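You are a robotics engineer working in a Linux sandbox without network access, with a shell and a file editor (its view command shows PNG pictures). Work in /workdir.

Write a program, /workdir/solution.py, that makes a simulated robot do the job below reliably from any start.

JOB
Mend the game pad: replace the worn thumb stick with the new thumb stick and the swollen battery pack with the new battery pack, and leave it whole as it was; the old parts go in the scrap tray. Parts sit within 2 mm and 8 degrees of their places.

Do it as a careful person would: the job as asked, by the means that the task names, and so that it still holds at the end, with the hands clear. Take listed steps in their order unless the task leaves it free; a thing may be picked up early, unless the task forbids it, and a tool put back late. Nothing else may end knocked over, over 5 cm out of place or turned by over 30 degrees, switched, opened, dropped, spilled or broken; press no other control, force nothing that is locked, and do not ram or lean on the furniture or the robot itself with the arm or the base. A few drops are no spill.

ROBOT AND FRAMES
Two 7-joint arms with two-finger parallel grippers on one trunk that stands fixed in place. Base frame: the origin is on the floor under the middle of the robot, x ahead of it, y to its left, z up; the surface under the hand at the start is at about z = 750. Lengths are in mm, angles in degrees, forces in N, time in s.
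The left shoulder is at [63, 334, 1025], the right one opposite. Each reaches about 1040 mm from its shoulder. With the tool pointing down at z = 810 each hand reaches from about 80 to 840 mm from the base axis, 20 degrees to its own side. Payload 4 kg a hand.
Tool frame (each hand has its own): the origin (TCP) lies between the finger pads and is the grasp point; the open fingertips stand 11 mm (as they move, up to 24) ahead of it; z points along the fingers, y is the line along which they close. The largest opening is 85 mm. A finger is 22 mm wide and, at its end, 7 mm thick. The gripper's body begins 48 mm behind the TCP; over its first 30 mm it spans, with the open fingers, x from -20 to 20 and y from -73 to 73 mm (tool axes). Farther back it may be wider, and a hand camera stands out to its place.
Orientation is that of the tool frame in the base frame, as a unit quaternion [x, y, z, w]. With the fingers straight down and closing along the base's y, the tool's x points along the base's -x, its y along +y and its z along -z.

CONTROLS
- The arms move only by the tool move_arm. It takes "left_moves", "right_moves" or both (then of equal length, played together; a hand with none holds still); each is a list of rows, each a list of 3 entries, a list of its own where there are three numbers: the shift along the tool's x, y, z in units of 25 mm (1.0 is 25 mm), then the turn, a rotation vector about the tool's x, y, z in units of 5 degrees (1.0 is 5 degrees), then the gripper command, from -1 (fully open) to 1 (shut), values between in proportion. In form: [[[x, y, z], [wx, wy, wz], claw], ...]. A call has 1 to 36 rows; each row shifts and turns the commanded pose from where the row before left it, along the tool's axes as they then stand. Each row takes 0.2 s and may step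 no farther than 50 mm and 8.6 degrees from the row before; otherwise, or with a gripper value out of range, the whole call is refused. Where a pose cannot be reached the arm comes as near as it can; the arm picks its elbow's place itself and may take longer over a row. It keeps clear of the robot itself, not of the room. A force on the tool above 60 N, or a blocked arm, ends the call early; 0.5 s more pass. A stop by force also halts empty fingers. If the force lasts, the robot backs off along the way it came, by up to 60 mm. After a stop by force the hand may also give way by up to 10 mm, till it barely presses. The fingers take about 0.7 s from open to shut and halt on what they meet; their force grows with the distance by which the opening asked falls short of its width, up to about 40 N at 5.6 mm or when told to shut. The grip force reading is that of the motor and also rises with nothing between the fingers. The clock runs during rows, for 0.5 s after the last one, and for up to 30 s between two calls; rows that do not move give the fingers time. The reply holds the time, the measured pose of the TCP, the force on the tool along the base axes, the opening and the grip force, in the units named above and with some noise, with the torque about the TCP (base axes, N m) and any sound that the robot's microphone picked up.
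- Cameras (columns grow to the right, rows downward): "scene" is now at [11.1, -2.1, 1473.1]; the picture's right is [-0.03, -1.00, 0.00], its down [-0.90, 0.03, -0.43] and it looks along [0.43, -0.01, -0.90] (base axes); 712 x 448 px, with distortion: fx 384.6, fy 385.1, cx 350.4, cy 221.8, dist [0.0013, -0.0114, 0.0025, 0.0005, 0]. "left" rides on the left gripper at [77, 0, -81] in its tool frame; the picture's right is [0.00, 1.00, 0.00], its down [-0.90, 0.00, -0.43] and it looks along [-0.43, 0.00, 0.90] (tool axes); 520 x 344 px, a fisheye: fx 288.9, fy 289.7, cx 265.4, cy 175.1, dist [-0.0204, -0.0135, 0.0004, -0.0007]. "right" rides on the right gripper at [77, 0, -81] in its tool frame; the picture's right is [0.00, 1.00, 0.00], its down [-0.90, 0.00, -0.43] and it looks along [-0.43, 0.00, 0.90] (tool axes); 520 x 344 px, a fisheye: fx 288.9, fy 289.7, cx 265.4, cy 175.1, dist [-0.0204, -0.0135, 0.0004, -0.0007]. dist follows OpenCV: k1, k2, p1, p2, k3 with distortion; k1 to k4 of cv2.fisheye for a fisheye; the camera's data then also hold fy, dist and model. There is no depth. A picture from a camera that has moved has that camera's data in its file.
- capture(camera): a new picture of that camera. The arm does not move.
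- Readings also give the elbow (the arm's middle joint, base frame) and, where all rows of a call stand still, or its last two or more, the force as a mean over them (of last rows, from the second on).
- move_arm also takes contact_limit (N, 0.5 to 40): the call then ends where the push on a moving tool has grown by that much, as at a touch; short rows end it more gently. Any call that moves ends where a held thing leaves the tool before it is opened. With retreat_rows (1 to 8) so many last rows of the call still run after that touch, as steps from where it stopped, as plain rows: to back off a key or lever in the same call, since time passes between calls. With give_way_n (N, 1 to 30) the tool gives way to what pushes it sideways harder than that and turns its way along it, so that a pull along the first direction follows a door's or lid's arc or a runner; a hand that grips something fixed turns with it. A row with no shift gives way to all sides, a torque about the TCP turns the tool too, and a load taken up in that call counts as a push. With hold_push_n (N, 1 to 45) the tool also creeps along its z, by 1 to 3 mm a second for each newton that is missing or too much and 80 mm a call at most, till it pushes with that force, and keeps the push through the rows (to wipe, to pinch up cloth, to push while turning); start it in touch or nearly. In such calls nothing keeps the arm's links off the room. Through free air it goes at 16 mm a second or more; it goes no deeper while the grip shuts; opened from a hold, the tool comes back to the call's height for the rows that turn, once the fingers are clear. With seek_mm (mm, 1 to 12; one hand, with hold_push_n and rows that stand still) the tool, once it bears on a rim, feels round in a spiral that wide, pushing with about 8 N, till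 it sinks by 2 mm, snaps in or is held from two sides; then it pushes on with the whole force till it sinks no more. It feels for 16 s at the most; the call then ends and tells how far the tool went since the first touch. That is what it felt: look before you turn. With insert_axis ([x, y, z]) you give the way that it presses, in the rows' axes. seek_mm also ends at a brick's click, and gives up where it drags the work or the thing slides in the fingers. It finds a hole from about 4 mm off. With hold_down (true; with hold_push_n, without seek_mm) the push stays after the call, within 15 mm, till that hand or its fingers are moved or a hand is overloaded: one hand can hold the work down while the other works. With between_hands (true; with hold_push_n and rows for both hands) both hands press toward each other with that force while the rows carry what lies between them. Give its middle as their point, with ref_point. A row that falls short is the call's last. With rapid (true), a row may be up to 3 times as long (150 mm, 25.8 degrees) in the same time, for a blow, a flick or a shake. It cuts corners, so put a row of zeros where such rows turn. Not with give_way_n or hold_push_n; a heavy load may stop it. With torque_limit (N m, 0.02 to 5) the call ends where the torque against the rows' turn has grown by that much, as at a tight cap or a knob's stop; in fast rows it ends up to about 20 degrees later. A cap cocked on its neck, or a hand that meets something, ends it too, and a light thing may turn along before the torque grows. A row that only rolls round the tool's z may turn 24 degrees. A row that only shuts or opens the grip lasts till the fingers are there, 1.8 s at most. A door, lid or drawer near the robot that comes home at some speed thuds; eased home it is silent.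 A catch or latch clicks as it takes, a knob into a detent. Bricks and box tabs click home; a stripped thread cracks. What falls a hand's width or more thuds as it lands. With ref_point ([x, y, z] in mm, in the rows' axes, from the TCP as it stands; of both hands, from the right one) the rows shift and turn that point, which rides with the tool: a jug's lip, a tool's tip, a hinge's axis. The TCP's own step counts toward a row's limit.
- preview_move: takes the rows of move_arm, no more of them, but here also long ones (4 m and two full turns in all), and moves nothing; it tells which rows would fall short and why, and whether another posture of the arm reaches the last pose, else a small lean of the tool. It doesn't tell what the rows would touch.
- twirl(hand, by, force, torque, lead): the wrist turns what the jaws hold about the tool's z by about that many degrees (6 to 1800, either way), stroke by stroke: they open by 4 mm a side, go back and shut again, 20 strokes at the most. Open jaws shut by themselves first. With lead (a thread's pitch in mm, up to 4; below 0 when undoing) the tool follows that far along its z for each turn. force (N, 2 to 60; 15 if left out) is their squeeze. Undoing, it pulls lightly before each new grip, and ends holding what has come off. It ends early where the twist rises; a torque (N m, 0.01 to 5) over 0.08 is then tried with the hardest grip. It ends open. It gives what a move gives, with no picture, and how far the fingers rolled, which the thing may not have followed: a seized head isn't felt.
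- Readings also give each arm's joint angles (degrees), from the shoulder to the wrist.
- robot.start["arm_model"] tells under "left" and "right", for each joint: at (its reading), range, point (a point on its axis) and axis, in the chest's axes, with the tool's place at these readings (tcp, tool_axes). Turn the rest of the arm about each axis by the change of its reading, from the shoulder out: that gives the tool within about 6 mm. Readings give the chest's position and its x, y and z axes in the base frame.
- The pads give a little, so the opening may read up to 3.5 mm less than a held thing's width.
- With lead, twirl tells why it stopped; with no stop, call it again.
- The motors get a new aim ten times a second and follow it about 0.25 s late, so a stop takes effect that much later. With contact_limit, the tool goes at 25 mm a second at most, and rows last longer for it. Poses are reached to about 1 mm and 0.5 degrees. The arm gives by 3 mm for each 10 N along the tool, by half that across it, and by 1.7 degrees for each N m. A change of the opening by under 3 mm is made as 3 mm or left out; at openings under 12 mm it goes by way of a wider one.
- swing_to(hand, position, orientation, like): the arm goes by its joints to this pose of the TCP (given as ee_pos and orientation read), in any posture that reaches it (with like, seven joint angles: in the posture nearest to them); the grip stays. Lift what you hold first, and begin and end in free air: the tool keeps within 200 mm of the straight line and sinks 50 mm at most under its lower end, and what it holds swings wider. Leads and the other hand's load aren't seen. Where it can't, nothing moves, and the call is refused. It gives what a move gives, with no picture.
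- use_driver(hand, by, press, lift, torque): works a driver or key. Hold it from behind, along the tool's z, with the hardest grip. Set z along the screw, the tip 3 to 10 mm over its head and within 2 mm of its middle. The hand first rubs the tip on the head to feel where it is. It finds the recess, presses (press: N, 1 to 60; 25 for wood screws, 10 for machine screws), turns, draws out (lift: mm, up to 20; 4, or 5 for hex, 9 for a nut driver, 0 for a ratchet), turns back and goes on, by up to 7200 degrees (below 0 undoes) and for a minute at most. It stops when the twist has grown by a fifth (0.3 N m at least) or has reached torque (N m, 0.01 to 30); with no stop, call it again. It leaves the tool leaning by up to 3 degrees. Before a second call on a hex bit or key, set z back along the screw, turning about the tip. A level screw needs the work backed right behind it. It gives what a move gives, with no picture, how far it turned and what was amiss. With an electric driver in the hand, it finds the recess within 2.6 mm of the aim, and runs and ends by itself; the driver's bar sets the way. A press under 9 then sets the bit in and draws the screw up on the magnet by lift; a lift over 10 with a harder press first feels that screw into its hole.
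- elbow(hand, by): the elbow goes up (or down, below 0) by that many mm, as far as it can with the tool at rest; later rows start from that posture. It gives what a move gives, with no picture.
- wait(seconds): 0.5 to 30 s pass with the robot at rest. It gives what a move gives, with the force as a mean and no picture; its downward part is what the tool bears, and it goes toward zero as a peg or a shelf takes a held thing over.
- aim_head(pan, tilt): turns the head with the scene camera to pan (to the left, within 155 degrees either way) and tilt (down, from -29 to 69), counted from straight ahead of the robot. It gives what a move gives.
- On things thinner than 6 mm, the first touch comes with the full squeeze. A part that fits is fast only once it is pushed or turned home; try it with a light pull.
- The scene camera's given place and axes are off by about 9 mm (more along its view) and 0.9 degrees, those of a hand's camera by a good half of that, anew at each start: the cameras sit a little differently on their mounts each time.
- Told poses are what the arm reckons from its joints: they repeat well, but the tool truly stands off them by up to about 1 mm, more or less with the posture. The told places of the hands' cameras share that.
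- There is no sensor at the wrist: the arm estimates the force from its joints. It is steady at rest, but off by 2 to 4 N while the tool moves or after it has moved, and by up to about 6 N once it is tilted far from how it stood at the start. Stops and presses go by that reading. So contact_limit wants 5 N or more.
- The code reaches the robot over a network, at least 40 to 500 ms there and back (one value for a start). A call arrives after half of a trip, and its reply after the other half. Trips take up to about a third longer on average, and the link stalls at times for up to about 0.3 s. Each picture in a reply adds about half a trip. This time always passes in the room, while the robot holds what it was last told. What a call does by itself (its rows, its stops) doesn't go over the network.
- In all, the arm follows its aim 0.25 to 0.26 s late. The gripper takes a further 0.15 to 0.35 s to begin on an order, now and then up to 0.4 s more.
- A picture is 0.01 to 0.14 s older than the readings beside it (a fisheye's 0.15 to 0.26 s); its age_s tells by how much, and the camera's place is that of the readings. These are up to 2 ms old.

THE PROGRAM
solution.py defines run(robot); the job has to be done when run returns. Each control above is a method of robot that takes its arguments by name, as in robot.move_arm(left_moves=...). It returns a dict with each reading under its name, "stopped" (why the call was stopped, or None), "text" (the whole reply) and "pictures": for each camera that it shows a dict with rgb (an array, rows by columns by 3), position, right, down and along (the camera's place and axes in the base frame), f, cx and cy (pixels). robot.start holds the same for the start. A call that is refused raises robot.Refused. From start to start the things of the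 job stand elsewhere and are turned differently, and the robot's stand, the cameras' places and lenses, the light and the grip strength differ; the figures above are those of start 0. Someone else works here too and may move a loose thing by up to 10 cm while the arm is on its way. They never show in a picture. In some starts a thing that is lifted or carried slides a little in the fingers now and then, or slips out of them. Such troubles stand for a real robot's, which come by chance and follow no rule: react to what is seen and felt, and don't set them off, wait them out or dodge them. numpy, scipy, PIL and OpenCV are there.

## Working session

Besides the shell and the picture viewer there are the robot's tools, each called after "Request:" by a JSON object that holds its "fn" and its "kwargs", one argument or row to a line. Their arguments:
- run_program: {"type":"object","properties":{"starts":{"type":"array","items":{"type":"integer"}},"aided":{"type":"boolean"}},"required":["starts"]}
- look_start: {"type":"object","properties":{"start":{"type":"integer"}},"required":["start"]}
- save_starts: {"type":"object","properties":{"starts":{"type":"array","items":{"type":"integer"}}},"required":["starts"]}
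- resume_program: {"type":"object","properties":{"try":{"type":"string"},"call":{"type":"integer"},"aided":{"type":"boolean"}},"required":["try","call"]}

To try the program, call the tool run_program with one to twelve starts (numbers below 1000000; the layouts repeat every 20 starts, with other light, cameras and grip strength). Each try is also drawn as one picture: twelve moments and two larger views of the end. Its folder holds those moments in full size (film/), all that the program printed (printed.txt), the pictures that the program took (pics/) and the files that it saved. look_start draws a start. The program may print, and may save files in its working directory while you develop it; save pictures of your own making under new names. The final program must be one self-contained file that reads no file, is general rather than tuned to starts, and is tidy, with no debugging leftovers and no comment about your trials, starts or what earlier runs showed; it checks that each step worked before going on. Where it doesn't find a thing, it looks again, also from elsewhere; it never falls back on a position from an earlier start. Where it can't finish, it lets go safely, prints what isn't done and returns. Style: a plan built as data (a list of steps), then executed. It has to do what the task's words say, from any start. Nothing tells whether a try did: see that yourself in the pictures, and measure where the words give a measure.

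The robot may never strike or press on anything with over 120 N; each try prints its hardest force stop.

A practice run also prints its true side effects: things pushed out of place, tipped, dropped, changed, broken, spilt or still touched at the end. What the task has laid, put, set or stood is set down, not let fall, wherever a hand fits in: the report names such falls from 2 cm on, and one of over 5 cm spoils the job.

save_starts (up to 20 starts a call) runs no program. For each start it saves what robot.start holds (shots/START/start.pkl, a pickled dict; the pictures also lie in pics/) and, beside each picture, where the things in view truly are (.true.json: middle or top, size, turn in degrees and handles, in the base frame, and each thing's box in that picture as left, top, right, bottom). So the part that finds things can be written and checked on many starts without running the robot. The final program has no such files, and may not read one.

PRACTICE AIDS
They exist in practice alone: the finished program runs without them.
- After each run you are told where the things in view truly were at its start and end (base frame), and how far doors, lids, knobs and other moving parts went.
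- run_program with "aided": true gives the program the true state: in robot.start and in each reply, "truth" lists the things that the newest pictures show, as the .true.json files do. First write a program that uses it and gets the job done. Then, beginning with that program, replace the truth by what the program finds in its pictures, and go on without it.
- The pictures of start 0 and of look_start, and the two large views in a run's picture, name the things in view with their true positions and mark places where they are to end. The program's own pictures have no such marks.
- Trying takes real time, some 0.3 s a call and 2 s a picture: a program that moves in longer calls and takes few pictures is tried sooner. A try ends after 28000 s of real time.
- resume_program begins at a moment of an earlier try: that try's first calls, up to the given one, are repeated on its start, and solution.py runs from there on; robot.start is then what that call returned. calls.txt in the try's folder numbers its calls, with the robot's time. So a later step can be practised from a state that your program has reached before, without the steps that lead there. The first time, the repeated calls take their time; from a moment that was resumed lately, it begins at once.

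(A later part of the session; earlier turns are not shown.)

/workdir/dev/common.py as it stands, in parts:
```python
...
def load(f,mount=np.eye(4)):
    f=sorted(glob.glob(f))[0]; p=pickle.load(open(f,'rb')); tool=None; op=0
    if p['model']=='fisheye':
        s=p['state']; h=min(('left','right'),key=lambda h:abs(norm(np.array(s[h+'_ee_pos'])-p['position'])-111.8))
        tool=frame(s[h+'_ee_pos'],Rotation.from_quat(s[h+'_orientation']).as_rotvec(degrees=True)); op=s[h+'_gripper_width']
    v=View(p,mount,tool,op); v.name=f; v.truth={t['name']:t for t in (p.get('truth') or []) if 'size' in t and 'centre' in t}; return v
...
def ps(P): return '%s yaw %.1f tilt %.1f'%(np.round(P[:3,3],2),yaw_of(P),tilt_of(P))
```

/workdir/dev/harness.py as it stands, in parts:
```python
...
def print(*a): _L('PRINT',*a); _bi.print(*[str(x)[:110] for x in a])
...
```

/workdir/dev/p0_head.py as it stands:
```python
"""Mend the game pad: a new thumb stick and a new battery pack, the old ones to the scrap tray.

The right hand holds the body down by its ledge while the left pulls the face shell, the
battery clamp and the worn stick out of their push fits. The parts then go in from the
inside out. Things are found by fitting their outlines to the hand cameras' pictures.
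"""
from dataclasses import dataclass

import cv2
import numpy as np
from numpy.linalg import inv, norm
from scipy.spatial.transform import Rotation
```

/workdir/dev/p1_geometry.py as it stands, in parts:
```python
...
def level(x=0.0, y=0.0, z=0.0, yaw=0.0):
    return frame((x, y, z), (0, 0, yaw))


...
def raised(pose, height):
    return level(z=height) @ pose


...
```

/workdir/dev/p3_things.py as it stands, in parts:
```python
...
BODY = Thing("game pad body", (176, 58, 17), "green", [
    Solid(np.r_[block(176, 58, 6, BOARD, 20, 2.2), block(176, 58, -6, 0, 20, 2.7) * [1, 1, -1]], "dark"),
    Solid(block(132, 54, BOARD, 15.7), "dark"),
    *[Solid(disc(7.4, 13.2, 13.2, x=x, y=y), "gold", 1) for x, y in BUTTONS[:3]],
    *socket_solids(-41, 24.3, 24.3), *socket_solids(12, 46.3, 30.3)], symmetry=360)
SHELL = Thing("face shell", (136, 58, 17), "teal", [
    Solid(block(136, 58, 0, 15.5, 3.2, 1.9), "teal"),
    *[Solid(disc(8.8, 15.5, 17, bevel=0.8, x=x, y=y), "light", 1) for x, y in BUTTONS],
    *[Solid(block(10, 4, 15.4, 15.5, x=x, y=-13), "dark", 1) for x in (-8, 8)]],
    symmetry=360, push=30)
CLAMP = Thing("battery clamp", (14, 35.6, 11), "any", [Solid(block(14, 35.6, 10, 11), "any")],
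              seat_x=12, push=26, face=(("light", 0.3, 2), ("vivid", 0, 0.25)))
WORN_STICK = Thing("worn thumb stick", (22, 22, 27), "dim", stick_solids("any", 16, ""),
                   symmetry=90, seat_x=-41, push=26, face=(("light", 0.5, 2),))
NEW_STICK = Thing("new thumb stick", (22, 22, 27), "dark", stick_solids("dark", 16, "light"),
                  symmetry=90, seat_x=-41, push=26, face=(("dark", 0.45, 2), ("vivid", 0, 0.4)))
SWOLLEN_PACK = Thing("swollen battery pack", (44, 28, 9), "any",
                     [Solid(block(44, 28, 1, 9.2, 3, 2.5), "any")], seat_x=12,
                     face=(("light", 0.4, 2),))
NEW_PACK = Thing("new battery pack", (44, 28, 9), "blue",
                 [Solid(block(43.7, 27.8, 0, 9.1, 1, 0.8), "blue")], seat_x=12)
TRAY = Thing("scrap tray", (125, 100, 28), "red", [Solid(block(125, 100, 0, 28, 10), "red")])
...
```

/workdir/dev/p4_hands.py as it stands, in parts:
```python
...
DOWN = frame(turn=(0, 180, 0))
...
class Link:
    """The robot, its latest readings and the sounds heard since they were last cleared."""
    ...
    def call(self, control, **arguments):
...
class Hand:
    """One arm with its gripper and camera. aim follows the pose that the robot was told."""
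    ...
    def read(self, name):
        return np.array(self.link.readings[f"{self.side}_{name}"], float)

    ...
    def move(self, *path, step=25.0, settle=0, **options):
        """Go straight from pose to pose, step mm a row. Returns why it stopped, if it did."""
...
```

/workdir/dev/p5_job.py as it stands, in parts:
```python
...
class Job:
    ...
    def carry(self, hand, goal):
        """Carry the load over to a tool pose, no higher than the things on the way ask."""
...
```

```bash
cd /workdir; cat dev/p5_job.py dev/harness.py dev/build.sh dev/common.py
```

```text
# ---------------------------------------------------------------- the job

MAP_STEP = 2.5
IN_HAND = (6, 0.7, 6, 0, 6, 1)


def grip_on(part, turn=0):
    """The tool's pose in a part's frame when it grips it."""
    return level(z=TIP_HEIGHT + tip_reach(part.size[1]), yaw=turn) @ DOWN


def gap_to(thing, pose, points):
    """How far points lie, seen from above, from a thing's footprint."""
    local = np.abs(apply(inv(pose), points)[..., :2]) - np.array(thing.size[:2]) / 2
    return norm(np.maximum(local, 0), axis=-1)


class Job:
    def __init__(self, robot):
        self.link = Link(robot)
        self.left, self.right = Hand(self.link, "left"), Hand(self.link, "right")
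        self.bench = BENCH_HEIGHT
        self.poses = {}
        self.seated = [SHELL, CLAMP, WORN_STICK, SWOLLEN_PACK]
        self.scrapped = []
        self.body_held = False
        self.map_points, self.map_bare = None, None

    # ------------------------------------------------------------ finding things

    def spot(self, view, thing):
        """The best match of a thing on the bench in this view, or None."""
        if thing is BODY:
            colour = "teal" if SHELL in self.seated else "green"
            matches = detect(view, BODY, self.bench, pad_solids(self.seated), colour)
        else:
            matches = detect(view, thing, self.bench)
        matches = [m for m in matches if 120 < m.pose[0, 3] < 700 and abs(m.pose[1, 3]) < 520
                   and m.score > (0.65 if view.tool is not None and thing is not TRAY else 0.5)]
        if not matches:
            return None
        pose, known = matches[0].pose, self.poses.get(thing)
        if thing is NEW_PACK:
            pose = read_label(view, pose)
        elif known is not None:
            change = yaw_of(pose) - yaw_of(known)
            pose = pose @ level(yaw=wrap(change, thing.symmetry) - change)
        self.poses[thing] = matches[0].pose = pose
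        return matches[0]

    def overview(self, pan=5):
        self.link.call("aim_head", pan=pan, tilt=63)
        self.link.call("wait", seconds=0.5)
        return View(self.link.call("capture", camera="scene")["pictures"]["scene"])

    def use(self, hand):
        """Make room for this hand."""
        other = self.right if hand is self.left else self.left
        if not (self.body_held and other is self.right):
            self.free_body()
            other.rest()
        return hand

    def look_down(self, point, away):
        """A view of a point from straight above, by whichever hand gets there."""
        for hand in (self.left, self.right):
            places = [hand.viewpoint(point, yaw_of(hand.aim) + turn, away, 20)
                      for turn in sorted(range(-180, 180, 30), key=abs)]
            for place in places:
                if hand.reaches(place) and abs(hand.twist(place)) < 135:
                    self.use(hand).travel(place)
                    hand.set_jaws(85)
                    return hand.look()
        return None

    def search(self, thing):
        """Look for a thing round its last place, then from the head, then all over the bench."""
        known = [self.poses[thing][:3, 3]] if thing in self.poses else []
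        sweep = [(x, y, self.bench) for x in (320, 480) for y in (280, 50, -180)]
        for point in known + [None] + sweep:
            self.free_body()
            if point is None:
                self.use(self.left).rest()
            view = self.overview() if point is None else self.look_down(point, 290)
            if view and self.spot(view, thing):
                return
        raise Trouble(f"the {thing.name} is not to be seen")

    def calibrate(self, hand):
        """Find how the hand's camera sits, from views of the pad from four sides."""
        self.use(hand).set_jaws(85)
        solids, matches = pad_solids(self.seated), []
        for twist, tilt in ((125, 0), (45, 22), (-45, 0), (-125, 22)):
            middle = raised(self.poses[BODY], 20)[:3, 3]
            x, y, _ = middle - hand.shoulder
            yaw = np.degrees(np.arctan2(y, x)) + 180 - hand.sign * twist
            hand.travel(hand.viewpoint(middle, yaw, 205, tilt))
            view = hand.look()
            if not self.spot(view, BODY):
                self.search(BODY)
                raise Trouble("the pad was not where it was expected")
            matches.append(fit(view, solids, self.poses[BODY], ANYHOW, (6, 3, 2, 2)))
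        clear = np.concatenate([m.edges[3] for m in matches])

        def errors(values):
            mount, pad = frame(values[:3], values[3:6]), self.poses[BODY] @ level(*values[6:])
            return np.concatenate([misses(m.view, m.edges, inv(m.view.told @ mount) @ pad) for m in matches])

        values = np.zeros(10)
        for scale in (50, 5, 1.5):
            values = solve(errors, clear, values, [5, 5, 5, 1, 1, 1, 20, 20, 0.3, 5], scale)
        if np.percentile(np.abs(errors(values))[clear], 85) > 1.6:
            raise Trouble("the views of the pad disagree")
        hand.mount, hand.calibrated = frame(values[:3], values[3:6]), True
        self.poses[BODY] = self.poses[BODY] @ level(*values[6:])
        self.bench = self.poses[BODY][2, 3]

    def survey(self):
        """Find the things and the bare parts of the bench, and calibrate the working hand."""
        self.use(self.left).rest()
        view = self.overview()
        missing = [t for t in (BODY, TRAY, NEW_STICK, NEW_PACK) if not self.spot(view, t)]
        if BODY in missing:
            self.search(BODY)
        first_seen = self.poses[BODY]
        if self.left.calibrated:
            self.search(BODY)
        else:
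            self.calibrate(self.left)
        offset = (self.poses[BODY] - first_seen)[:3, 3] * [1, 1, 0]
        if norm(offset) > 42:
            raise Trouble("the pad has moved since the overview")
        self.map_points = grid(level(400, 50, self.bench), 560, 1000, MAP_STEP)
        self.map_bare = bare_bench(view, self.map_points - offset)
        for thing in (TRAY, NEW_STICK, NEW_PACK):
            if thing in missing:
                self.search(thing)
            else:
                self.poses[thing] = frame(offset) @ self.poses[thing]

    def track_pad(self, hand):
        """Refit the pad in a new view by this hand; returns the view, or None if it isn't there."""
        view = hand.look()
        for _ in range(2):
            solids = pad_solids(self.seated)
            if hand.load:
                solids = solids + placed(hand.load, inv(self.poses[BODY]) @ hand.pose @ hand.held, 9, False)
            match = fit(view, solids, self.poses[BODY])
            if match.score > 0.7 and len(match.edges[0]) > 80:
                self.poses[BODY] = match.pose
                return view
            if not self.spot(view, BODY):
                break
        return None

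    # ------------------------------------------------------------ room on the bench

    def others(self, part):
        return [(thing, pose) for thing, pose in self.poses.items()
                if thing is not part and thing not in self.seated + self.scrapped]

    def free_place(self, hand, part, also=None):
        """The nearest pose on bare bench for a part in this hand, with room for the fingers."""
        points, now = self.map_points, hand.aim @ hand.held
        bare = cv2.medianBlur(self.map_bare.astype(np.uint8), 5) > 0
        for thing, pose in self.others(part):
            bare &= gap_to(thing, pose, points) > 18
        bare &= points[..., 0] < max(pose[0, 3] for _, pose in self.others(part)) + 45
        holder = self.poses[BODY] @ level(130)
        room = cv2.distanceTransform(np.pad(bare, 1).astype(np.uint8), cv2.DIST_L2, 5)[1:-1, 1:-1] * MAP_STEP
        length, width, _ = part.size
        shape = np.r_[grid(level(), length, width, 7).reshape(-1, 3),
                      grid(level(), 24, width + 40, 8).reshape(-1, 3)]
        middles = points[::3, ::3][room[::3, ::3] > min(length, width) / 2]
        options = []
        for turn in range(-90, 91, 15):
            cells = (middles[:, None] + apply(level(yaw=yaw_of(now) + turn), shape) - points[0, 0]) / MAP_STEP
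            margins = sample(room, cells[..., :2]).min(1)
            costs = (norm(middles[:, :2] - now[:2, 3], axis=1) + 0.8 * abs(turn)
                     - 12 * np.minimum(margins, 18))
            options += [(costs[i], i, turn) for i in np.flatnonzero(margins > 2)]
        for _, index, turn in sorted(options):
            place = level(*middles[index], yaw_of(now) + turn)
            tool = place @ inv(hand.held)
            if (all(WRIST_REACH[0] + 30 < norm(h.wrist(tool)) < WRIST_REACH[1] - 30 for h in (hand, also or hand))
                    and not (self.body_held and distance(place, holder) < 170)):
                return place
        raise Trouble(f"there is no room for the {part.name} on the bench")

    def tops(self, part):
        """The things that a carried part has to clear, each with its pose and its top's height."""
        things = self.others(part) + [(p, self.poses[BODY] @ p.seat) for p in self.seated]
        return [(thing, pose, pose[2, 3] + thing.size[2]) for thing, pose in things]

    def carry(self, hand, goal):
        """Carry the load over to a tool pose, no higher than the things on the way ask."""
        part, start = hand.load, hand.aim
        twist = hand.twist(start, hand.read("joint angles")[6] - 150)
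        turn = wrap(yaw_of(goal) - yaw_of(start))
        ends_at = hand.twist(goal, twist - hand.sign * turn - 180)
        if not -170 < ends_at < max(170, twist + 20):
            turn += 360 * hand.sign * np.sign(ends_at)
        count = int(max(distance(start, goal) / 14, abs(turn) / 7)) + 1
        path = []
        for share in np.linspace(0, 1, count + 1):
            path.append(level(yaw=share * turn) @ start)
            path[-1][:3, 3] = (1 - share) * start[:3, 3] + share * goal[:3, 3]
        shape = apply(hand.held, grid(level(), max(part.size[0], 24), part.size[1] + 16, 4))
        feet = np.array([max([self.bench + 20] + [top + 9 for thing, pose, top in self.tops(part)
                                                  if gap_to(thing, pose, apply(tool, shape)).min() < 22])
                         for tool in path])
        for tool, foot in zip(path, feet):
            tool[2, 3] = foot + hand.held[2, 3]
        hand.glide(*path, raised(goal, max(0, path[-1][2, 3] - goal[2, 3])), step=16)
        self.check_load(hand)

    def check_load(self, hand):
        if not hand.holds(hand.load):
            raise Trouble(f"the {hand.load.name} has left the fingers")

    # ------------------------------------------------------------ holding the body

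    def hold_body(self):
        """Press the pad down by its ledge with the shut right hand, leaning out of the way."""
        hand, pad = self.right, self.poses[BODY]
        for pitch in (0, 12, 22, 32):
            corner = (11 * np.sign(pitch), 7, tip_reach(0))
            touch = (pad @ level(LEDGE_X, 5 * np.sign(pitch), BOARD, -90) @ DOWN @ frame(turn=(25, 0, 0))
                     @ frame(turn=(0, -pitch, 0)) @ inv(frame(corner)))
            if hand.reaches(touch):
                break
        else:
            raise Trouble("the right hand does not reach the pad's ledge")
        hand.set_jaws(0)
        hand.travel(raised(touch, 50))
        if not self.track_pad(self.left) or distance(pad @ level(LEDGE_X), self.poses[BODY] @ level(LEDGE_X)) > 1.5:
            raise Trouble("the pad has moved")
        self.body_held = True
        if abs(hand.lower(raised(touch, -6)) - 6) > 3:
            raise Trouble("the right hand missed the pad's ledge")
        hand.press(30, hold_down=True)

    def free_body(self):
        if self.body_held:
            self.body_held = False
            self.right.rise(self.bench + 90, step=10)
            self.right.rest()

    # ------------------------------------------------------------ taking and leaving parts

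    def view_pad(self, hand, turn=0):
        """Go to where the hand's camera has the whole pad before it, and measure the pad."""
        for _ in range(4):
            pad = self.poses[BODY]
            self.use(hand).travel(pad @ level(yaw=turn) @ level(-5, 0, 115) @ DOWN)
            hand.set_jaws(85)
            view = self.track_pad(hand)
            if not view:
                self.search(BODY)
            elif distance(pad, self.poses[BODY]) < 15:
                return view
        raise Trouble("the pad cannot be measured")

    def seize(self, hand, part, pose, turn):
        """Go down round a part and grip it."""
        grip = pose @ grip_on(part, turn)
        hand.glide(raised(grip, hand.aim[2, 3] - grip[2, 3]), raised(grip, part.size[2] + 8), step=12)
        if hand.lower(grip) > 2 and hand.lower(grip) > 2:
            raise Trouble(f"the fingers met something beside the {part.name}")
        hand.set_jaws(0)
        if not hand.holds(part):
            raise Trouble(f"the fingers did not close on the {part.name}")
        hand.load, hand.held = part, inv(hand.pose) @ pose

    def take_out(self, part):
        """Draw a part out of the pad with the left hand."""
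        hand = self.left
        self.view_pad(hand)
        if part.push and not self.body_held:
            self.hold_body()
            self.track_pad(hand)
        hand.set_jaws(part.size[1] + 12)
        self.seize(hand, part, self.poses[BODY] @ part.seat, 0)
        self.poses[part] = self.poses[BODY] @ part.seat
        hand.look()
        hand.move(raised(hand.aim, 16), step=2, settle=3)
        self.seated.remove(part)
        self.check_load(hand)
        hand.look()
        return hand

    def choose_grip(self, part):
        """The hand and the grip's turn by which a part on the bench is best taken."""
        pose, options = self.poses[part], []
        for hand in (self.left, self.right):
            for turn in range(0, 360, int(min(part.symmetry, 180))):
                grip = pose @ grip_on(part, turn)
                fingers = apply(grip, grid(level(), 24, part.size[1] + 30, 4))
                crowded = any(gap_to(thing, at, fingers).min() < 2 for thing, at in self.others(part))
                if hand.reaches(grip) and hand.reaches(raised(grip, 60)):
                    cost = (1000 * (hand is self.right) + 500 * crowded + abs(hand.twist(grip) + 70))
                    options.append((cost, hand, turn))
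        if not options:
            raise Trouble(f"the {part.name} is out of reach")
        return min(options, key=lambda option: option[0])[1:]

    def pick_up(self, part):
        """Take a part from the bench, after a last look from just above it."""
        for _ in range(6):
            hand, turn = self.choose_grip(part)
            if not hand.calibrated:
                self.calibrate(hand)
            expected = self.poses[part]
            self.use(hand).travel(raised(expected @ grip_on(part, turn), 50))
            hand.set_jaws(min(part.size[1] + 30, 85))
            if not self.spot(hand.look(), part):
                self.search(part)
            elif (distance(expected, self.poses[part]) < 10
                  and abs(wrap(yaw_of(expected) - yaw_of(self.poses[part]))) < 15):
                hand.set_jaws(part.size[1] + 12)
                self.seize(hand, part, self.poses[part], turn)
                view = hand.look()
                match = fit(view, part.solids, hand.pose @ hand.held, LYING, (4, 3, 2))
                hand.held = inv(hand.pose) @ match.pose
                hand.glide(raised(hand.aim, 15), step=5)
                self.check_load(hand)
                hand.look()
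                return hand
        raise Trouble(f"the {part.name} could not be measured")

    def take(self, part):
        return self.take_out(part) if part in self.seated else self.pick_up(part)

    def release(self, hand):
        part = hand.load
        pose = hand.pose @ hand.held
        self.poses[part] = level(*pose[:2, 3], self.bench, yaw_of(pose))
        hand.set_jaws(part.size[1] + 11)
        hand.load = None
        hand.rise(self.bench + 85, step=10)

    def set_down(self, hand, place):
        """Carry the load to a place, lower it till it stands and let go."""
        tool = place @ grip_on(hand.load, yaw_of(inv(hand.held)))
        self.carry(hand, raised(tool, 20))
        hand.look()
        if hand.lower(raised(tool, -8)) > 14 and hand.lower(raised(tool, -8)) > 14:
            raise Trouble(f"something is in the way of the {hand.load.name}")
        self.release(hand)

    # ------------------------------------------------------------ the steps

    def set_aside(self, part):
        hand = self.take(part)
        self.set_down(hand, self.free_place(hand, part))
        if not self.spot(hand.look(), part):
            self.search(part)

    def scrap(self, part):
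        hand = self.take(part)
        self.free_body()
        tray = self.poses[TRAY]
        x, y, _ = tray[:3, 3] - hand.shoulder
        twist = np.clip(hand.read("joint angles")[6], -130, 130)
        yaw = np.degrees(np.arctan2(y, x)) + 180 - hand.sign * twist
        self.carry(hand, level(*tray[:2, 3], self.bench + 75, yaw) @ level(10) @ DOWN)
        if not self.spot(hand.look(), TRAY):
            raise Trouble("the tray is not to be seen")
        spot = apply(self.poses[TRAY], (24 if self.scrapped else -27, 0, TRAY_FLOOR))
        self.set_down(hand, level(*spot, yaw_of(hand.aim @ hand.held)))
        self.scrapped.append(part)
        hand.look()

    def install(self, part):
        hand = self.pick_up(part)
        turns = np.arange(0, 360, 90 if part is NEW_STICK else 360)
        seat = min((part.seat @ level(yaw=turn) for turn in turns),
                   key=lambda s: 1000 * abs((s @ inv(hand.held))[1, 0])
                   + abs(hand.twist(self.poses[BODY] @ s @ inv(hand.held)) - hand.twist(hand.aim)))
        self.carry(hand, raised(self.poses[BODY] @ seat @ inv(hand.held), 25) @ level(-60 if part is not SHELL else 0, 70 * (part is SHELL)))
        if not self.track_pad(hand):
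            raise Trouble("the pad is not where it was")
        self.carry(hand, raised(self.poses[BODY] @ seat @ inv(hand.held), 12))
        hand.look()
        goal = self.poses[BODY] @ seat @ inv(hand.held)
        hand.lower(raised(goal, 8))
        hand.glide(raised(goal, 8))
        hand.look()
        self.link.sounds = ""
        short = hand.lower(raised(goal, -4), step=2) - 4
        hand.look()
        if short > 1.8:
            hand.press(part.push or 10, seek_mm=3)
        elif part.push:
            hand.press(part.push)
        hand.look()
        self.release(hand)
        self.seated.append(part)
        hand.look()

    def finish(self):
        self.view_pad(self.left)
        self.left.rest()


PLAN = [
    (Job.survey,),
    (Job.set_aside, SHELL),
    (Job.set_aside, CLAMP),
    (Job.scrap, WORN_STICK),
    (Job.install, NEW_STICK),
    (Job.scrap, SWOLLEN_PACK),
    (Job.install, NEW_PACK),
    (Job.install, CLAMP),
    (Job.install, SHELL),
    (Job.finish,),
]


def run(robot):
    job = Job(robot)
    for action, *parts in PLAN:
        for attempt in range(3):
            try:
                action(job, *parts)
                break
            except Trouble as trouble:
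                print(action.__name__, trouble)
                if action is not Job.survey:
                    return


# ======== dev harness
import pickle as _pk, builtins as _bi, traceback as _tb, time as _tm
_log=open('log.txt','w'); _S={'n':0,'c':0,'T':{}}
def _L(*a): _log.write(' '.join(map(str,a))+'\n'); _log.flush()
def print(*a): _L('PRINT',*a); _bi.print(*[str(x)[:110] for x in a])
_NM={'game pad body':'body','face shell':'shell','worn thumb stick':'wstick','thumb stick':'nstick','battery pack':'npack','swollen battery pack':'spack','battery clamp':'clamp','scrap tray':'tray'}
def _ps(P): return '(%.1f %.1f %.1f y%.1f t%.1f)'%(*P[:3,3],yaw_of(P),min(tilt_of(P),180-tilt_of(P)))
_call=Link.call
def _c(self,control,**k):
    r=_call(self,control,**k); _S['c']+=1; R=self.readings
    h='right' if ('right_moves' in k or k.get('hand')=='right' or k.get('camera')=='right') else 'left'
    extra=[l[:150] for l in r['text'].split('\n') if not l.startswith(('left_','right_','clock','chest','head','left joints allow','right joints allow','truth','stopped'))]
    st=(r.get('stopped') or '').replace('the force on the tool changed by as much as was asked','TOUCH').split('; the commanded')[0]
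    if control=='capture':
        d=dict(r['pictures'][k['camera']]); d['truth']=r.get('truth'); d['state']={a:v for a,v in R.items() if a.startswith(('left_','right_'))}
        j=_S.get('job'); hd=getattr(j,h); d['mount']=hd.mount if k['camera']!='scene' else np.eye(4); d['load']=hd.load and hd.load.name; d['held']=hd.held; d['seated']=[p.name for p in j.seated]; d['poses']={t.name:p for t,p in j.poses.items()}; d['bench']=j.bench
        _pk.dump(d,open('cap_%03d_%s.pkl'%(_S['c'],k['camera']),'wb')); _L(_S['c'],'  cap',k['camera'],*extra)
    else:
        o={a:v for a,v in k.items() if a in('contact_limit','hold_push_n','seek_mm','give_way_n')}
        _L(_S['c'],' ',h[0],control[:4],len(k.get(h+'_moves',[])),*['%s=%s'%(a[:4],v) for a,v in o.items()],'t%d'%R['clock'],'P',*R[h+'_ee_pos'],'F',*R[h+'_force'],'w',R[h+'_gripper_width'],'j',*[int(R[h+'_joint angles'][i]) for i in (2,3,6)],st,*extra)
    ch=[]
    for t in r.get('truth') or []:
        if t['name'] in _NM and 'centre' in t:
            v=np.array(t['centre']+[t['yaw'],t['tilt']]); o=_S['T'].get(t['name'])
            if o is None or np.abs(v-o).max()>0.9: _S['T'][t['name']]=v; ch.append(_NM[t['name']]+' %d %d %d y%d t%d'%tuple(v))
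    if ch: _L('        TRUE','; '.join(ch))
    return r
Link.call=_c
def _wrap(n):
    f=getattr(Job,n)
    def g(self,*a,**k):
        _S['job']=self
        nm=[getattr(x,'name',None) or getattr(x,'side',None) for x in a if isinstance(x,(Thing,Hand))]
        if n not in ('spot','track_pad','__init__'): _L('>',n,*nm)
        r=f(self,*a,**k)
        if n=='spot': _L('      spot',*nm,r and '%s %.2f'%(_ps(r.pose),r.score))
        if n=='track_pad': _L('      pad',bool(r),_ps(self.poses[BODY]))
        if n=='calibrate': _L('      mount',np.round(a[0].mount[:3,3],1),np.round(turn_of(a[0].mount),2),'bench %.2f'%self.bench)
        if n in('pick_up','take_out'): _L('      held',_ps(r.held))
        return r
    setattr(Job,n,g)
for _n in [n for n,f in vars(Job).items() if callable(f) and n not in ('others','tops','use','check_load','free_body','take','choose_grip','overview','seize','release')]: _wrap(_n)
PLAN=[tuple(getattr(Job,x.__name__) if callable(x) else x for x in s) for s in PLAN]
_run=run
def run(robot):
    t=_tm.process_time()
    try: _run(robot)
    except Exception: _L(_tb.format_exc()); raise
    _L('cpu',_tm.process_time()-t)
#!/bin/bash
cd /workdir; cat dev/p0_head.py dev/p1_geometry.py dev/p2_vision.py dev/p3_things.py dev/p4_hands.py dev/p5_job.py > solution.py
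[ "$1" = final ] || cat dev/harness.py >> solution.py
python3 -m py_compile solution.py
import pickle,glob,os,sys
for f in ('p0_head','p1_geometry','p2_vision','p3_things'):
    if os.path.exists(f'/workdir/dev/{f}.py'): exec(open(f'/workdir/dev/{f}.py').read())
np.set_printoptions(precision=2,suppress=True,linewidth=200)
def load(f,mount=np.eye(4)):
    f=sorted(glob.glob(f))[0]; p=pickle.load(open(f,'rb')); tool=None; op=0
    if p['model']=='fisheye':
        s=p['state']; h=min(('left','right'),key=lambda h:abs(norm(np.array(s[h+'_ee_pos'])-p['position'])-111.8))
        tool=frame(s[h+'_ee_pos'],Rotation.from_quat(s[h+'_orientation']).as_rotvec(degrees=True)); op=s[h+'_gripper_width']
    v=View(p,mount,tool,op); v.name=f; v.truth={t['name']:t for t in (p.get('truth') or []) if 'size' in t and 'centre' in t}; return v
def draw(v,solids,pose,scale=3,box=None,edges=True):
    im=cv2.resize((255*(v.picture['rgb']/255)**.75).astype('u1'),None,fx=scale,fy=scale,interpolation=cv2.INTER_CUBIC); L=inv(v.pose)@pose
    e=find_edges(v,solids,L,3); px=v.pixels(apply(L,e[0])); ok=e[3]&(abs(misses(v,e,L))<1.2)
    for p,o in zip(px,ok): cv2.circle(im,tuple(((p+.5)*scale).astype(int).tolist()),1,(255,0,255) if o else (255,60,0),-1)
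    if box:
        c=(v.pixels(L[None,:3,3])[0]*scale) if not len(px) else (px.max(0)+px.min(0))/2*scale
        im=cv2.getRectSubPix(im,(int(box[0]*scale),int(box[1]*scale)),(float(round(c[0])),float(round(c[1]))))
    return im
def tile(ims,cols,out='/workdir/dev/m.png'):
    h=max(i.shape[0] for i in ims); w=max(i.shape[1] for i in ims); W=np.zeros((-(-len(ims)//cols)*h,cols*w,3),'u1')
    for k,i in enumerate(ims): W[k//cols*h:k//cols*h+i.shape[0],k%cols*w:k%cols*w+i.shape[1]]=i
    cv2.imwrite(out,W[...,::-1])
def ps(P): return '%s yaw %.1f tilt %.1f'%(np.round(P[:3,3],2),yaw_of(P),tilt_of(P))
```

```bash
cd /workdir; ls runs/011_start0; cut -c1-260 runs/011_start0/log.txt | tail -60
```

```text
calls.txt
cap_007_scene.pkl
cap_010_left.pkl
cap_014_left.pkl
cap_018_left.pkl
cap_022_left.pkl
cap_026_left.pkl
cap_030_left.pkl
cap_033_left.pkl
cap_038_left.pkl
cap_040_left.pkl
cap_042_left.pkl
cap_046_left.pkl
cap_051_left.pkl
cap_056_left.pkl
cap_058_left.pkl
cap_060_left.pkl
cap_064_left.pkl
cap_069_left.pkl
cap_074_left.pkl
cap_076_left.pkl
film
film.png
log.txt
pics
printed.txt
solution.py
47   l move 7 t135 P 292.2 -7.1 920.7 F 0.8 -0.1 -2.2 w 69.2 j -66 102 164 
48   l swin 0 t137 P 391.4 52.6 920.0 F 1.3 0.0 -0.5 w 69.2 j -58 98 170 
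49   l move 7 t139 P 392.1 51.7 865.8 F 0.0 -1.3 -0.1 w 69.2 j -58 102 163 
50   l move 3 t141 P 392.2 51.6 865.3 F 0.2 -1.3 0.0 w 85.2 j -57 102 163 
51   cap left taken
      pad True (394.3 48.9 750.4 y-62.7 t0.0)
52   l move 3 t143 P 391.8 51.5 865.6 F 0.2 -1.2 -0.1 w 48.0 j -57 102 163 
        TRUE spack 400 37 767 y-64 t0
53   l move 10 t146 P 399.7 38.5 809.8 F 0.6 -0.1 0.5 w 48.0 j -52 103 159 
54   l move 5 cont=7 t148 P 399.8 38.4 790.7 F 1.3 0.3 0.6 w 48.0 j -51 104 158 
55   l move 3 t150 P 399.3 38.1 790.7 F -1.2 -0.4 0.2 w 36.0 j -51 104 158 
        TRUE clamp 400 37 769 y-64 t0
56   cap left taken
57   l move 11 t153 P 399.9 38.6 806.7 F 0.5 -0.3 -1.5 w 36.0 j -52 103 159  heard: pop
        TRUE clamp 400 37 785 y-64 t0
58   cap left taken
      held (-0.1 0.5 27.3 y-0.3 t0.1)
> free_place left battery clamp
> set_down left
> carry left
59   l move 18 t158 P 322.5 165.3 797.4 F 1.1 -1.2 -0.4 w 36.0 j -52 129 153 
        TRUE clamp 323 164 775 y-63 t0
60   cap left taken
61   l move 7 cont=7 t161 P 322.1 165.4 777.8 F 0.6 -1.0 1.1 w 36.0 j -48 130 149 stopped in row 7 (left hand): TOUCH
        TRUE clamp 322 164 756 y-63 t0
62   l move 3 t163 P 322.1 165.3 778.1 F 0.9 -1.1 0.9 w 46.8 j -48 130 149 
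63   l move 8 t166 P 322.3 165.4 834.8 F 0.4 0.2 -1.7 w 46.8 j -60 127 160 
64   cap left taken
      spot battery clamp (322.2 165.0 750.4 y-62.6 t0.0) 0.88
> scrap worn thumb stick
> take_out worn thumb stick
> view_pad left
65   l move 7 t169 P 323.4 164.5 919.5 F 0.2 -0.6 -1.6 w 46.8 j -86 119 161 
66   l swin 0 t172 P 392.0 52.5 920.3 F 0.3 0.1 0.5 w 46.8 j -59 98 170 
67   l move 7 t174 P 391.6 54.3 865.1 F 1.5 -0.7 -1.1 w 46.8 j -58 103 163 
68   l move 3 t176 P 392.5 54.3 865.5 F 0.9 -0.6 -1.4 w 85.2 j -58 103 163 
69   cap left taken
      pad True (394.7 48.8 750.4 y-62.8 t0.0)
70   l move 3 t179 P 392.3 54.3 864.7 F 0.6 -0.6 -0.9 w 34.4 j -58 103 163 
71   l move 10 t182 P 376.7 85.5 826.8 F 0.7 0.5 0.1 w 34.4 j -55 111 160 
72   l move 9 cont=7 t184 P 376.6 84.7 791.2 F 0.0 -0.2 0.7 w 34.4 j -51 113 156 
73   l move 3 t186 P 376.4 84.8 791.5 F 0.0 0.1 0.5 w 22.0 j -51 113 156  heard: pop
        TRUE wstick 376 85 776 y-64 t0
74   cap left taken
75   l move 11 t190 P 376.8 85.0 807.6 F 1.0 0.3 -0.9 w 22.0 j -53 112 158 
        TRUE wstick 377 85 793 y-63 t0
76   cap left taken
        TRUE wstick 377 85 792 y-63 t0
      held (0.6 -0.3 28.1 y-0.1 t0.1)
77   r move 8 t193 P 433.9 -28.8 825.2 F 0.7 -2.0 -3.4 w 0.0 j -4 100 27 
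        TRUE body 394 47 759 y-64 t0
78   r move 4 t194 P 433.7 -28.9 840.1 F 1.7 -0.7 -0.8 w 0.0 j -4 99 26 
79   r move 6 t196 P 433.7 -28.9 920.4 F 3.8 0.7 -1.5 w 0.0 j -2 94 19 
80   r swin 0 t201 P 310.8 -505.7 1009.9 F 4.0 1.8 -0.9 w 0.0 j 4 111 -54 
81   r move 5 t203 P 311.1 -505.3 1010.0 F 4.0 1.8 -0.9 w 0.0 j 4 111 -54 
> carry left
82   l move 24 t209 P 356.8 -156.7 825.3 F 0.4 -0.1 -0.9 w 17.6 j -39 75 107 
        TRUE body 384 -53 759 y-42 t0; shell 278 -20 759 y-82 t0; wstick 346 -152 796 y-25 t19; spack 393 -61 767 y-42 t0; tray 341 -213 764 y-98 t0
PRINT g the worn thumb stick has left the fingers
cpu 7.265097142999999
```

```bash
cd /workdir; cut -c1-240 runs/011_start0/log.txt | head -95; ls runs/011_start0/pics | tail -5; sed -n 80,84p runs/011_start0/calls.txt | cut -c1-2500
```

```text
> survey
1   r swin 0 t10 P 311.4 -505.2 1010.3 F 2.5 0.5 -0.5 w 85.2 j 7 111 -54 
        TRUE body 394 47 759 y-64 t0; npack 284 225 754 y107 t0; nstick 393 262 763 y-17 t0; shell 394 47 772 y-64 t0; wstick 375 84 777 y-64 t0
2   r move 5 t12 P 310.7 -504.9 1009.4 F 2.1 -0.2 0.0 w 85.2 j 7 111 -54 
3   l swin 0 t18 P 313.5 504.4 1010.1 F 1.8 0.4 0.1 w 85.2 j 6 111 -54 
        TRUE tray 350 -155 764 y-90 t0
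4   l move 5 t19 P 312.8 504.4 1010.0 F 1.9 0.3 0.1 w 85.2 j 6 111 -54 
5   l aim_ 0 t21 P 312.8 504.4 1010.0 F 1.9 0.2 0.2 w 85.2 j 6 111 -54 
6   l wait 0 t22 P 312.8 504.4 1010.0 F 1.6 0.4 0.2 w 85.2 j 6 111 -54 
7   cap scene taken
      spot game pad body (405.5 46.6 750.0 y-64.0 t0.0) 1.00
      spot scrap tray (357.8 -156.1 750.0 y179.1 t0.0) 0.80
      spot new thumb stick (406.8 263.2 750.0 y66.4 t0.0) 0.75
      spot new battery pack (296.3 227.2 750.0 y106.5 t0.0) 1.00
> calibrate left
8   l swin 0 t35 P 394.8 43.7 919.7 F 0.5 -0.2 -0.7 w 85.2 j 0 98 124 
9   l move 6 t37 P 394.7 44.7 874.5 F 0.5 0.4 -1.4 w 85.2 j -1 102 124 
10   cap left taken
      spot game pad body (396.7 49.4 750.0 y-64.0 t0.0) 0.93
11   l move 5 t40 P 394.7 44.0 920.1 F 0.1 0.1 -1.6 w 85.2 j -2 98 124 
12   l swin 0 t43 P 394.3 78.4 920.1 F 1.4 -0.2 -0.7 w 85.2 j 0 116 87 
13   l move 6 t45 P 394.6 77.8 870.5 F 2.2 -0.5 -0.7 w 85.2 j -2 120 93 
14   cap left taken
      spot game pad body (393.6 50.3 750.0 y-63.8 t0.0) 0.85
15   l move 5 t47 P 395.2 78.0 920.0 F 1.8 1.6 -1.2 w 85.2 j 0 116 86 
16   l swin 0 t55 P 404.6 50.9 919.7 F 2.0 0.5 -0.7 w 85.2 j 1 98 -42 
17   l move 6 t57 P 404.9 51.7 874.3 F 1.6 0.5 -0.2 w 85.2 j 1 101 -42 
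18   cap left taken
      spot game pad body (391.6 47.4 750.0 y-64.0 t0.0) 0.98
19   l move 5 t60 P 404.5 52.0 919.9 F 0.1 -0.6 -0.7 w 85.2 j 1 98 -42 
20   l swin 0 t66 P 388.7 18.9 919.9 F 1.2 -0.4 -0.6 w 85.2 j 2 81 -141 
21   l move 6 t68 P 388.5 19.3 871.0 F 0.6 0.1 0.8 w 85.2 j 2 85 -143 
22   cap left taken
      spot game pad body (394.5 46.0 750.0 y-63.9 t0.0) 0.89
      mount [-1.6 -1.3 -2.5] [ 0.2   0.3  -1.24] bench 750.40
> set_aside face shell
> take_out face shell
> view_pad left
23   l move 5 t71 P 388.7 19.1 919.9 F 1.1 -1.0 -0.1 w 85.2 j 3 81 -141 
24   l swin 0 t87 P 392.0 52.5 919.8 F 1.6 0.2 -0.6 w 85.2 j -59 98 169 
25   l move 7 t89 P 392.1 52.0 865.9 F 0.1 -0.5 -0.1 w 85.2 j -58 103 163 
26   cap left taken
      pad True (394.3 47.9 750.4 y-62.8 t0.0)
> hold_body
27   r move 3 t93 P 310.6 -505.4 1009.7 F 1.9 -1.2 0.7 w 0.0 j 7 111 -54 
28   r swin 0 t97 P 433.6 -28.2 919.9 F 0.8 -0.9 -1.6 w 0.0 j 0 95 19 
29   r move 8 t100 P 433.5 -28.4 838.3 F 0.2 1.3 0.1 w 0.0 j -3 99 26 
30   cap left taken
      pad True (394.2 47.9 750.4 y-62.8 t0.0)
31   r move 15 cont=7 t105 P 433.7 -28.8 786.4 F -0.5 -1.8 0.2 w 0.0 j -5 101 30 stopped in row 15 (right hand): TOUCH
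        TRUE wstick 375 84 776 y-64 t0
32   r move 8 hold=30 t107 P 433.8 -28.6 786.0 F -6.6 -6.9 31.4 w 0.0 j -5 101 31 
        TRUE wstick 375 84 777 y-64 t0
33   cap left taken
      pad True (394.2 47.9 750.4 y-62.7 t0.0)
34   l move 3 t110 P 391.5 51.9 866.4 F -0.3 -1.1 0.0 w 70.4 j -58 103 163 
35   l move 9 t112 P 394.2 47.8 812.2 F 0.9 0.3 -0.3 w 70.4 j -53 105 159 
36   l move 7 cont=7 t114 P 393.7 48.0 786.6 F 0.4 -1.0 0.4 w 70.4 j -50 106 157 
37   l move 3 t117 P 393.6 47.9 787.8 F -2.6 -0.1 2.8 w 58.4 j -50 106 157 
38   cap left taken
39   l move 11 t120 P 393.9 47.9 802.9 F -0.2 -0.7 -2.2 w 58.4 j -52 105 158  heard: pop
        TRUE body 394 48 759 y-64 t0; shell 394 47 787 y-64 t0; wstick 376 84 777 y-64 t0
40   cap left taken
      held (-0.3 0.5 24.4 y-0.0 t0.2)
> free_place left face shell
> set_down left
> carry left
41   l move 16 t125 P 292.2 -7.4 794.8 F 2.3 -0.4 -0.3 w 58.4 j -53 111 153 
        TRUE shell 292 -8 779 y-78 t0
42   cap left taken
        TRUE clamp 399 37 769 y-64 t0; spack 399 37 767 y-64 t0
43   l move 8 cont=7 t128 P 292.6 -7.5 774.9 F 1.3 -0.1 0.5 w 58.4 j -51 111 151 stopped in row 8 (left hand): TOUCH
        TRUE shell 292 -8 759 y-78 t0
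44   l move 3 t130 P 292.7 -7.6 775.1 F 1.4 -0.4 -0.3 w 69.2 j -51 111 151 
        TRUE shell 293 -8 759 y-78 t0
45   l move 9 t132 P 291.8 -7.3 834.6 F 0.3 -0.8 -0.4 w 69.2 j -58 109 157 
46   cap left taken
      spot face shell (293.2 -7.4 750.4 y-77.5 t0.0) 0.95
> set_aside battery clamp
> take_out battery clamp
> view_pad left
47   l move 7 t135 P 292.2 -7.1 920.7 F 0.8 -0.1 -2.2 w 69.2 j -66 102 164 
48   l swin 0 t137 P 391.4 52.6 920.0 F 1.3 0.0 -0.5 w 69.2 j -58 98 170 
49   l move 7 t139 P 392.1 51.7 865.8 F 0.0 -1.3 -0.1 w 69.2 j -58 102 163 
50   l move 3 t141 P 392.2 51.6 865.3 F 0.2 -1.3 0.0 w 85.2 j -57 102 163 
51   cap left taken
      pad True (394.3 48.9 750.4 y-62.7 t0.0)
52   l move 3 t143 P 391.8 51.5 865.6 F 0.2 -1.2 -0.1 w 48.0 j -57 102 163 
        TRUE spack 400 37 767 y-64 t0
53   l move 10 t146 P 399.7 38.5 809.8 F 0.6 -0.1 0.5 w 48.0 j -52 103 159 
54   l move 5 cont=7 t148 P 399.8 38.4 790.7 F 1.3 0.3 0.6 w 48.0 j -51 104 158 
55   l move 3 t150 P 399.3 38.1 790.7 F -1.2 -0.4 0.2 w 36.0 j -51 104 158 
        TRUE clamp 400 37 769 y-64 t0
56   cap left taken
57   l move 11 t153 P 399.9 38.6 806.7 F 0.5 -0.3 -1.5 w 36.0 j -52 103 159  heard: pop
087_left.png
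093_left.json
093_left.png
095_left.json
095_left.png
80 201.6 s swing_to
81 203.5 s move_arm
82 209.1 s move_arm
```

View /workdir/runs/011_start0/film.png

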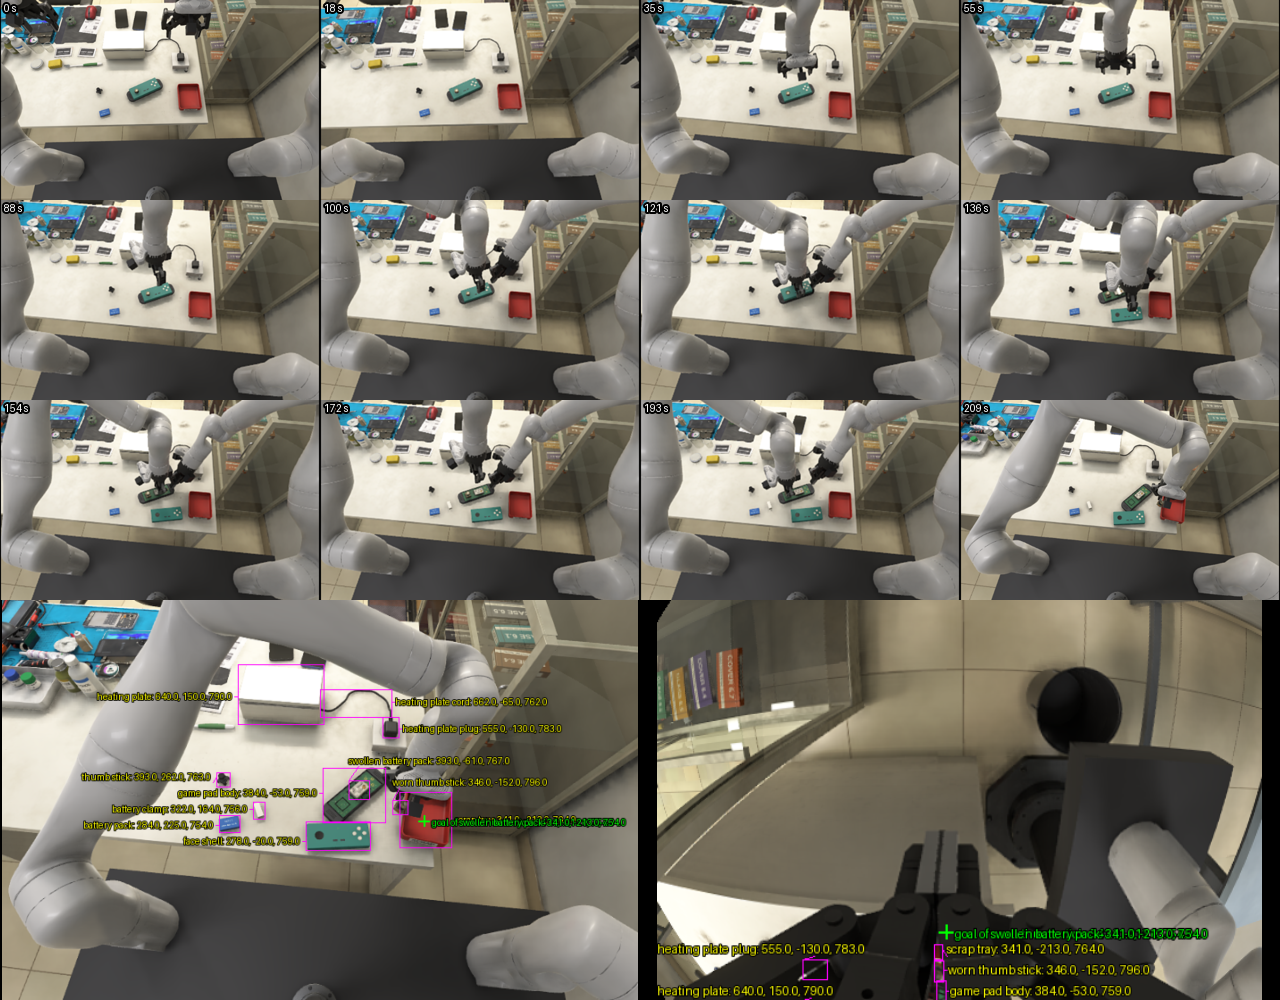

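```bash
cd /workdir; cat > dev/t3.py <<'E'
exec(open('dev/common.py').read())
for f in ('p4_hands','p5_job'): exec(open(f'dev/{f}.py').read())
p=pickle.load(open('runs/011_start0/cap_076_left.pkl','rb'))
TH={t.name:t for t in (BODY,SHELL,CLAMP,WORN_STICK,NEW_STICK,SWOLLEN_PACK,NEW_PACK,TRAY)}
class R: start=pickle.load(open('shots/0/start.pkl','rb'))
j=Job(R); j.link.readings={**j.link.readings,**p['state']}
j.poses={TH[k]:v for k,v in p['poses'].items()}; j.seated=[TH[k] for k in p['seated']]; j.bench=p['bench']
for k,v in j.poses.items(): print(k.name,ps(v))
h=j.left; h.aim=h.pose; h.load=WORN_STICK; h.held=p['held']
def g(*path,**k):
    for q in path: print(ps(q))
h.glide=g
j.carry(h,level(356.8,-156.7,825,-10)@DOWN)
for t in p['truth']: print(t)
E
python3 dev/t3.py; ls runs/011_start0/film
```

```text
game pad body [394.69  48.77 750.4 ] yaw -62.8 tilt 0.0
scrap tray [ 346.61 -154.81  750.  ] yaw 179.1 tilt 0.0
new thumb stick [395.63 264.49 750.  ] yaw 66.4 tilt 0.0
new battery pack [285.06 228.51 750.  ] yaw 106.5 tilt 0.0
face shell [293.18  -7.45 750.4 ] yaw -77.5 tilt 0.0
battery clamp [322.22 165.05 750.4 ] yaw -62.6 tilt 0.0
worn thumb stick [375.94  85.23 763.4 ] yaw -62.8 tilt 0.0
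[376.8  85.  809.5] yaw -62.9 tilt 179.9
[375.69  71.57 809.5 ] yaw -60.0 tilt 179.9
[374.58  58.14 809.5 ] yaw -57.0 tilt 179.9
[373.47  44.72 809.5 ] yaw -54.1 tilt 179.9
[372.36  31.29 809.5 ] yaw -51.2 tilt 179.9
[371.24  17.86 809.5 ] yaw -48.2 tilt 179.9
[370.13   4.43 809.5 ] yaw -45.3 tilt 179.9
[369.02  -8.99 809.5 ] yaw -42.3 tilt 179.9
[367.91 -22.42 804.5 ] yaw -39.4 tilt 179.9
[366.8  -35.85 804.5 ] yaw -36.5 tilt 179.9
[365.69 -49.28 804.5 ] yaw -33.5 tilt 179.9
[364.58 -62.71 815.1 ] yaw -30.6 tilt 179.9
[363.47 -76.13 815.1 ] yaw -27.6 tilt 179.9
[362.36 -89.56 815.1 ] yaw -24.7 tilt 179.9
[ 361.24 -102.99  815.1 ] yaw -21.8 tilt 179.9
[ 360.13 -116.42  815.1 ] yaw -18.8 tilt 179.9
[ 359.02 -129.84  815.1 ] yaw -15.9 tilt 179.9
[ 357.91 -143.27  815.1 ] yaw -12.9 tilt 179.9
[ 356.8 -156.7  815.1] yaw -10.0 tilt 179.9
[ 356.8 -156.7  825. ] yaw -10.0 tilt 180.0
{'name': 'game pad body', 'centre': [394.0, 48.0, 759.0], 'size': [176.0, 58.0, 18.0], 'yaw': -64.0, 'tilt': 0, 'foot_top_z': [750.0, 768.0]}
{'name': 'battery pack', 'centre': [284.0, 225.0, 754.0], 'size': [44.0, 28.0, 9.0], 'yaw': 107.0, 'tilt': 0, 'foot_top_z': [750.0, 759.0]}
{'name': 'thumb stick', 'centre': [393.0, 262.0, 763.0], 'size': [22.0, 22.0, 27.0], 'yaw': -17.0, 'tilt': 0, 'foot_top_z': [750.0, 777.0]}
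{'name': 'battery clamp', 'centre': [322.0, 164.0, 756.0], 'size': [14.0, 36.0, 11.0], 'yaw': -63.0, 'tilt': 0, 'foot_top_z': [750.0, 761.0]}
{'name': 'face shell', 'centre': [293.0, -8.0, 759.0], 'size': [136.0, 58.0, 17.0], 'yaw': -78.0, 'tilt': 0, 'foot_top_z': [750.0, 767.0]}
{'name': 'worn thumb stick', 'centre': [377.0, 85.0, 792.0], 'size': [22.0, 22.0, 27.0], 'yaw': -63.0, 'tilt': 0, 'foot_top_z': [779.0, 806.0]}
{'name': 'swollen battery pack', 'centre': [400.0, 37.0, 767.0], 'size': [44.0, 28.0, 9.0], 'yaw': -64.0, 'tilt': 0, 'foot_top_z': [763.0, 772.0]}
{'name': 'scrap tray', 'top': [350.0, -155.0, 754.0], 'size': [92.0, 116.0], 'yaw': -90.0}
{'name': 'scrap tray', 'centre': [350.0, -155.0, 764.0], 'size': [100.0, 125.0, 28.0], 'yaw': -90.0, 'tilt': 0, 'foot_top_z': [750.0, 778.0]}
{'name': 'heating plate plug', 'centre': [555.0, -130.0, 783.0], 'size': [34.0, 38.0, 43.0], 'yaw': 90.0, 'tilt': 0, 'foot_top_z': [761.0, 804.0]}
{'name': 'heating plate cord', 'centre': [662.0, -65.0, 762.0], 'corners': [[586.0, -130.0, 794.0], [687.0, -122.0, 753.0], [705.0, -33.0, 753.0], [620.0, 50.0, 769.0]], 'top_z': 795.0}
{'name': 'heating plate', 'centre': [640.0, 150.0, 790.0], 'size': [200.0, 120.0, 80.0], 'yaw': 90.0, 'tilt': 0, 'foot_top_z': [750.0, 830.0]}
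{'name': 'toothbrush', 'centre': [545.0, 360.0, 758.0], 'size': [190.0, 15.0, 17.0], 'yaw': 94.0, 'tilt': 0, 'foot_top_z': [750.0, 767.0], 'handles': [[548.0, 322.0, 754.0]]}
{'name': 'spare battery', 'centre': [630.0, 355.0, 752.0], 'size': [89.0, 65.0, 4.0], 'yaw': 85.0, 'tilt': 0, 'foot_top_z': [750.0, 754.0]}
{'name': 'mobile phone', 'centre': [860.0, 80.0, 754.0], 'size': [73.0, 152.0, 9.0], 'yaw': 84.0, 'tilt': 0, 'foot_top_z': [750.0, 759.0]}
00_0s.png
01_18s.png
02_35s.png
03_55s.png
04_88s.png
05_100s.png
06_121s.png
07_136s.png
08_154s.png
09_172s.png
10_193s.png
11_209s.png
```

```bash
cd /workdir; cat dev/p0_head.py dev/p1_geometry.py dev/p2_vision.py dev/p3_things.py dev/p4_hands.py > solution.py; cat >> solution.py <<'E'
import pickle
def run(robot):
    robot.start.setdefault("arm_model", {s:{"point":[None,[63,334*k,0]]} for s,k in (("left",1),("right",-1))})
    link=Link(robot); h=Hand(link,"left"); h.claw=1.0
    def show(n):
        r=link.call("capture",camera="left"); R=link.readings
        print(n,R["left_ee_pos"],R["left_force"],R["left_gripper_width"],R["left_finger_force"],[(t['name'][:6],t['centre'],t['yaw'],t['tilt']) for t in r['truth'] if t['name'] in('worn thumb stick','game pad body')],link.sounds)
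    show(0)
    h.move(raised(h.aim,2),settle=1); show(1)
    for i in range(5):
        g=level(yaw=3)@h.aim; g[:3,3]=h.aim[:3,3]+[-1.1,-13.4,0]
        print(h.move(g,step=16)); show(i+2)
E
```

```text
(no output)
```

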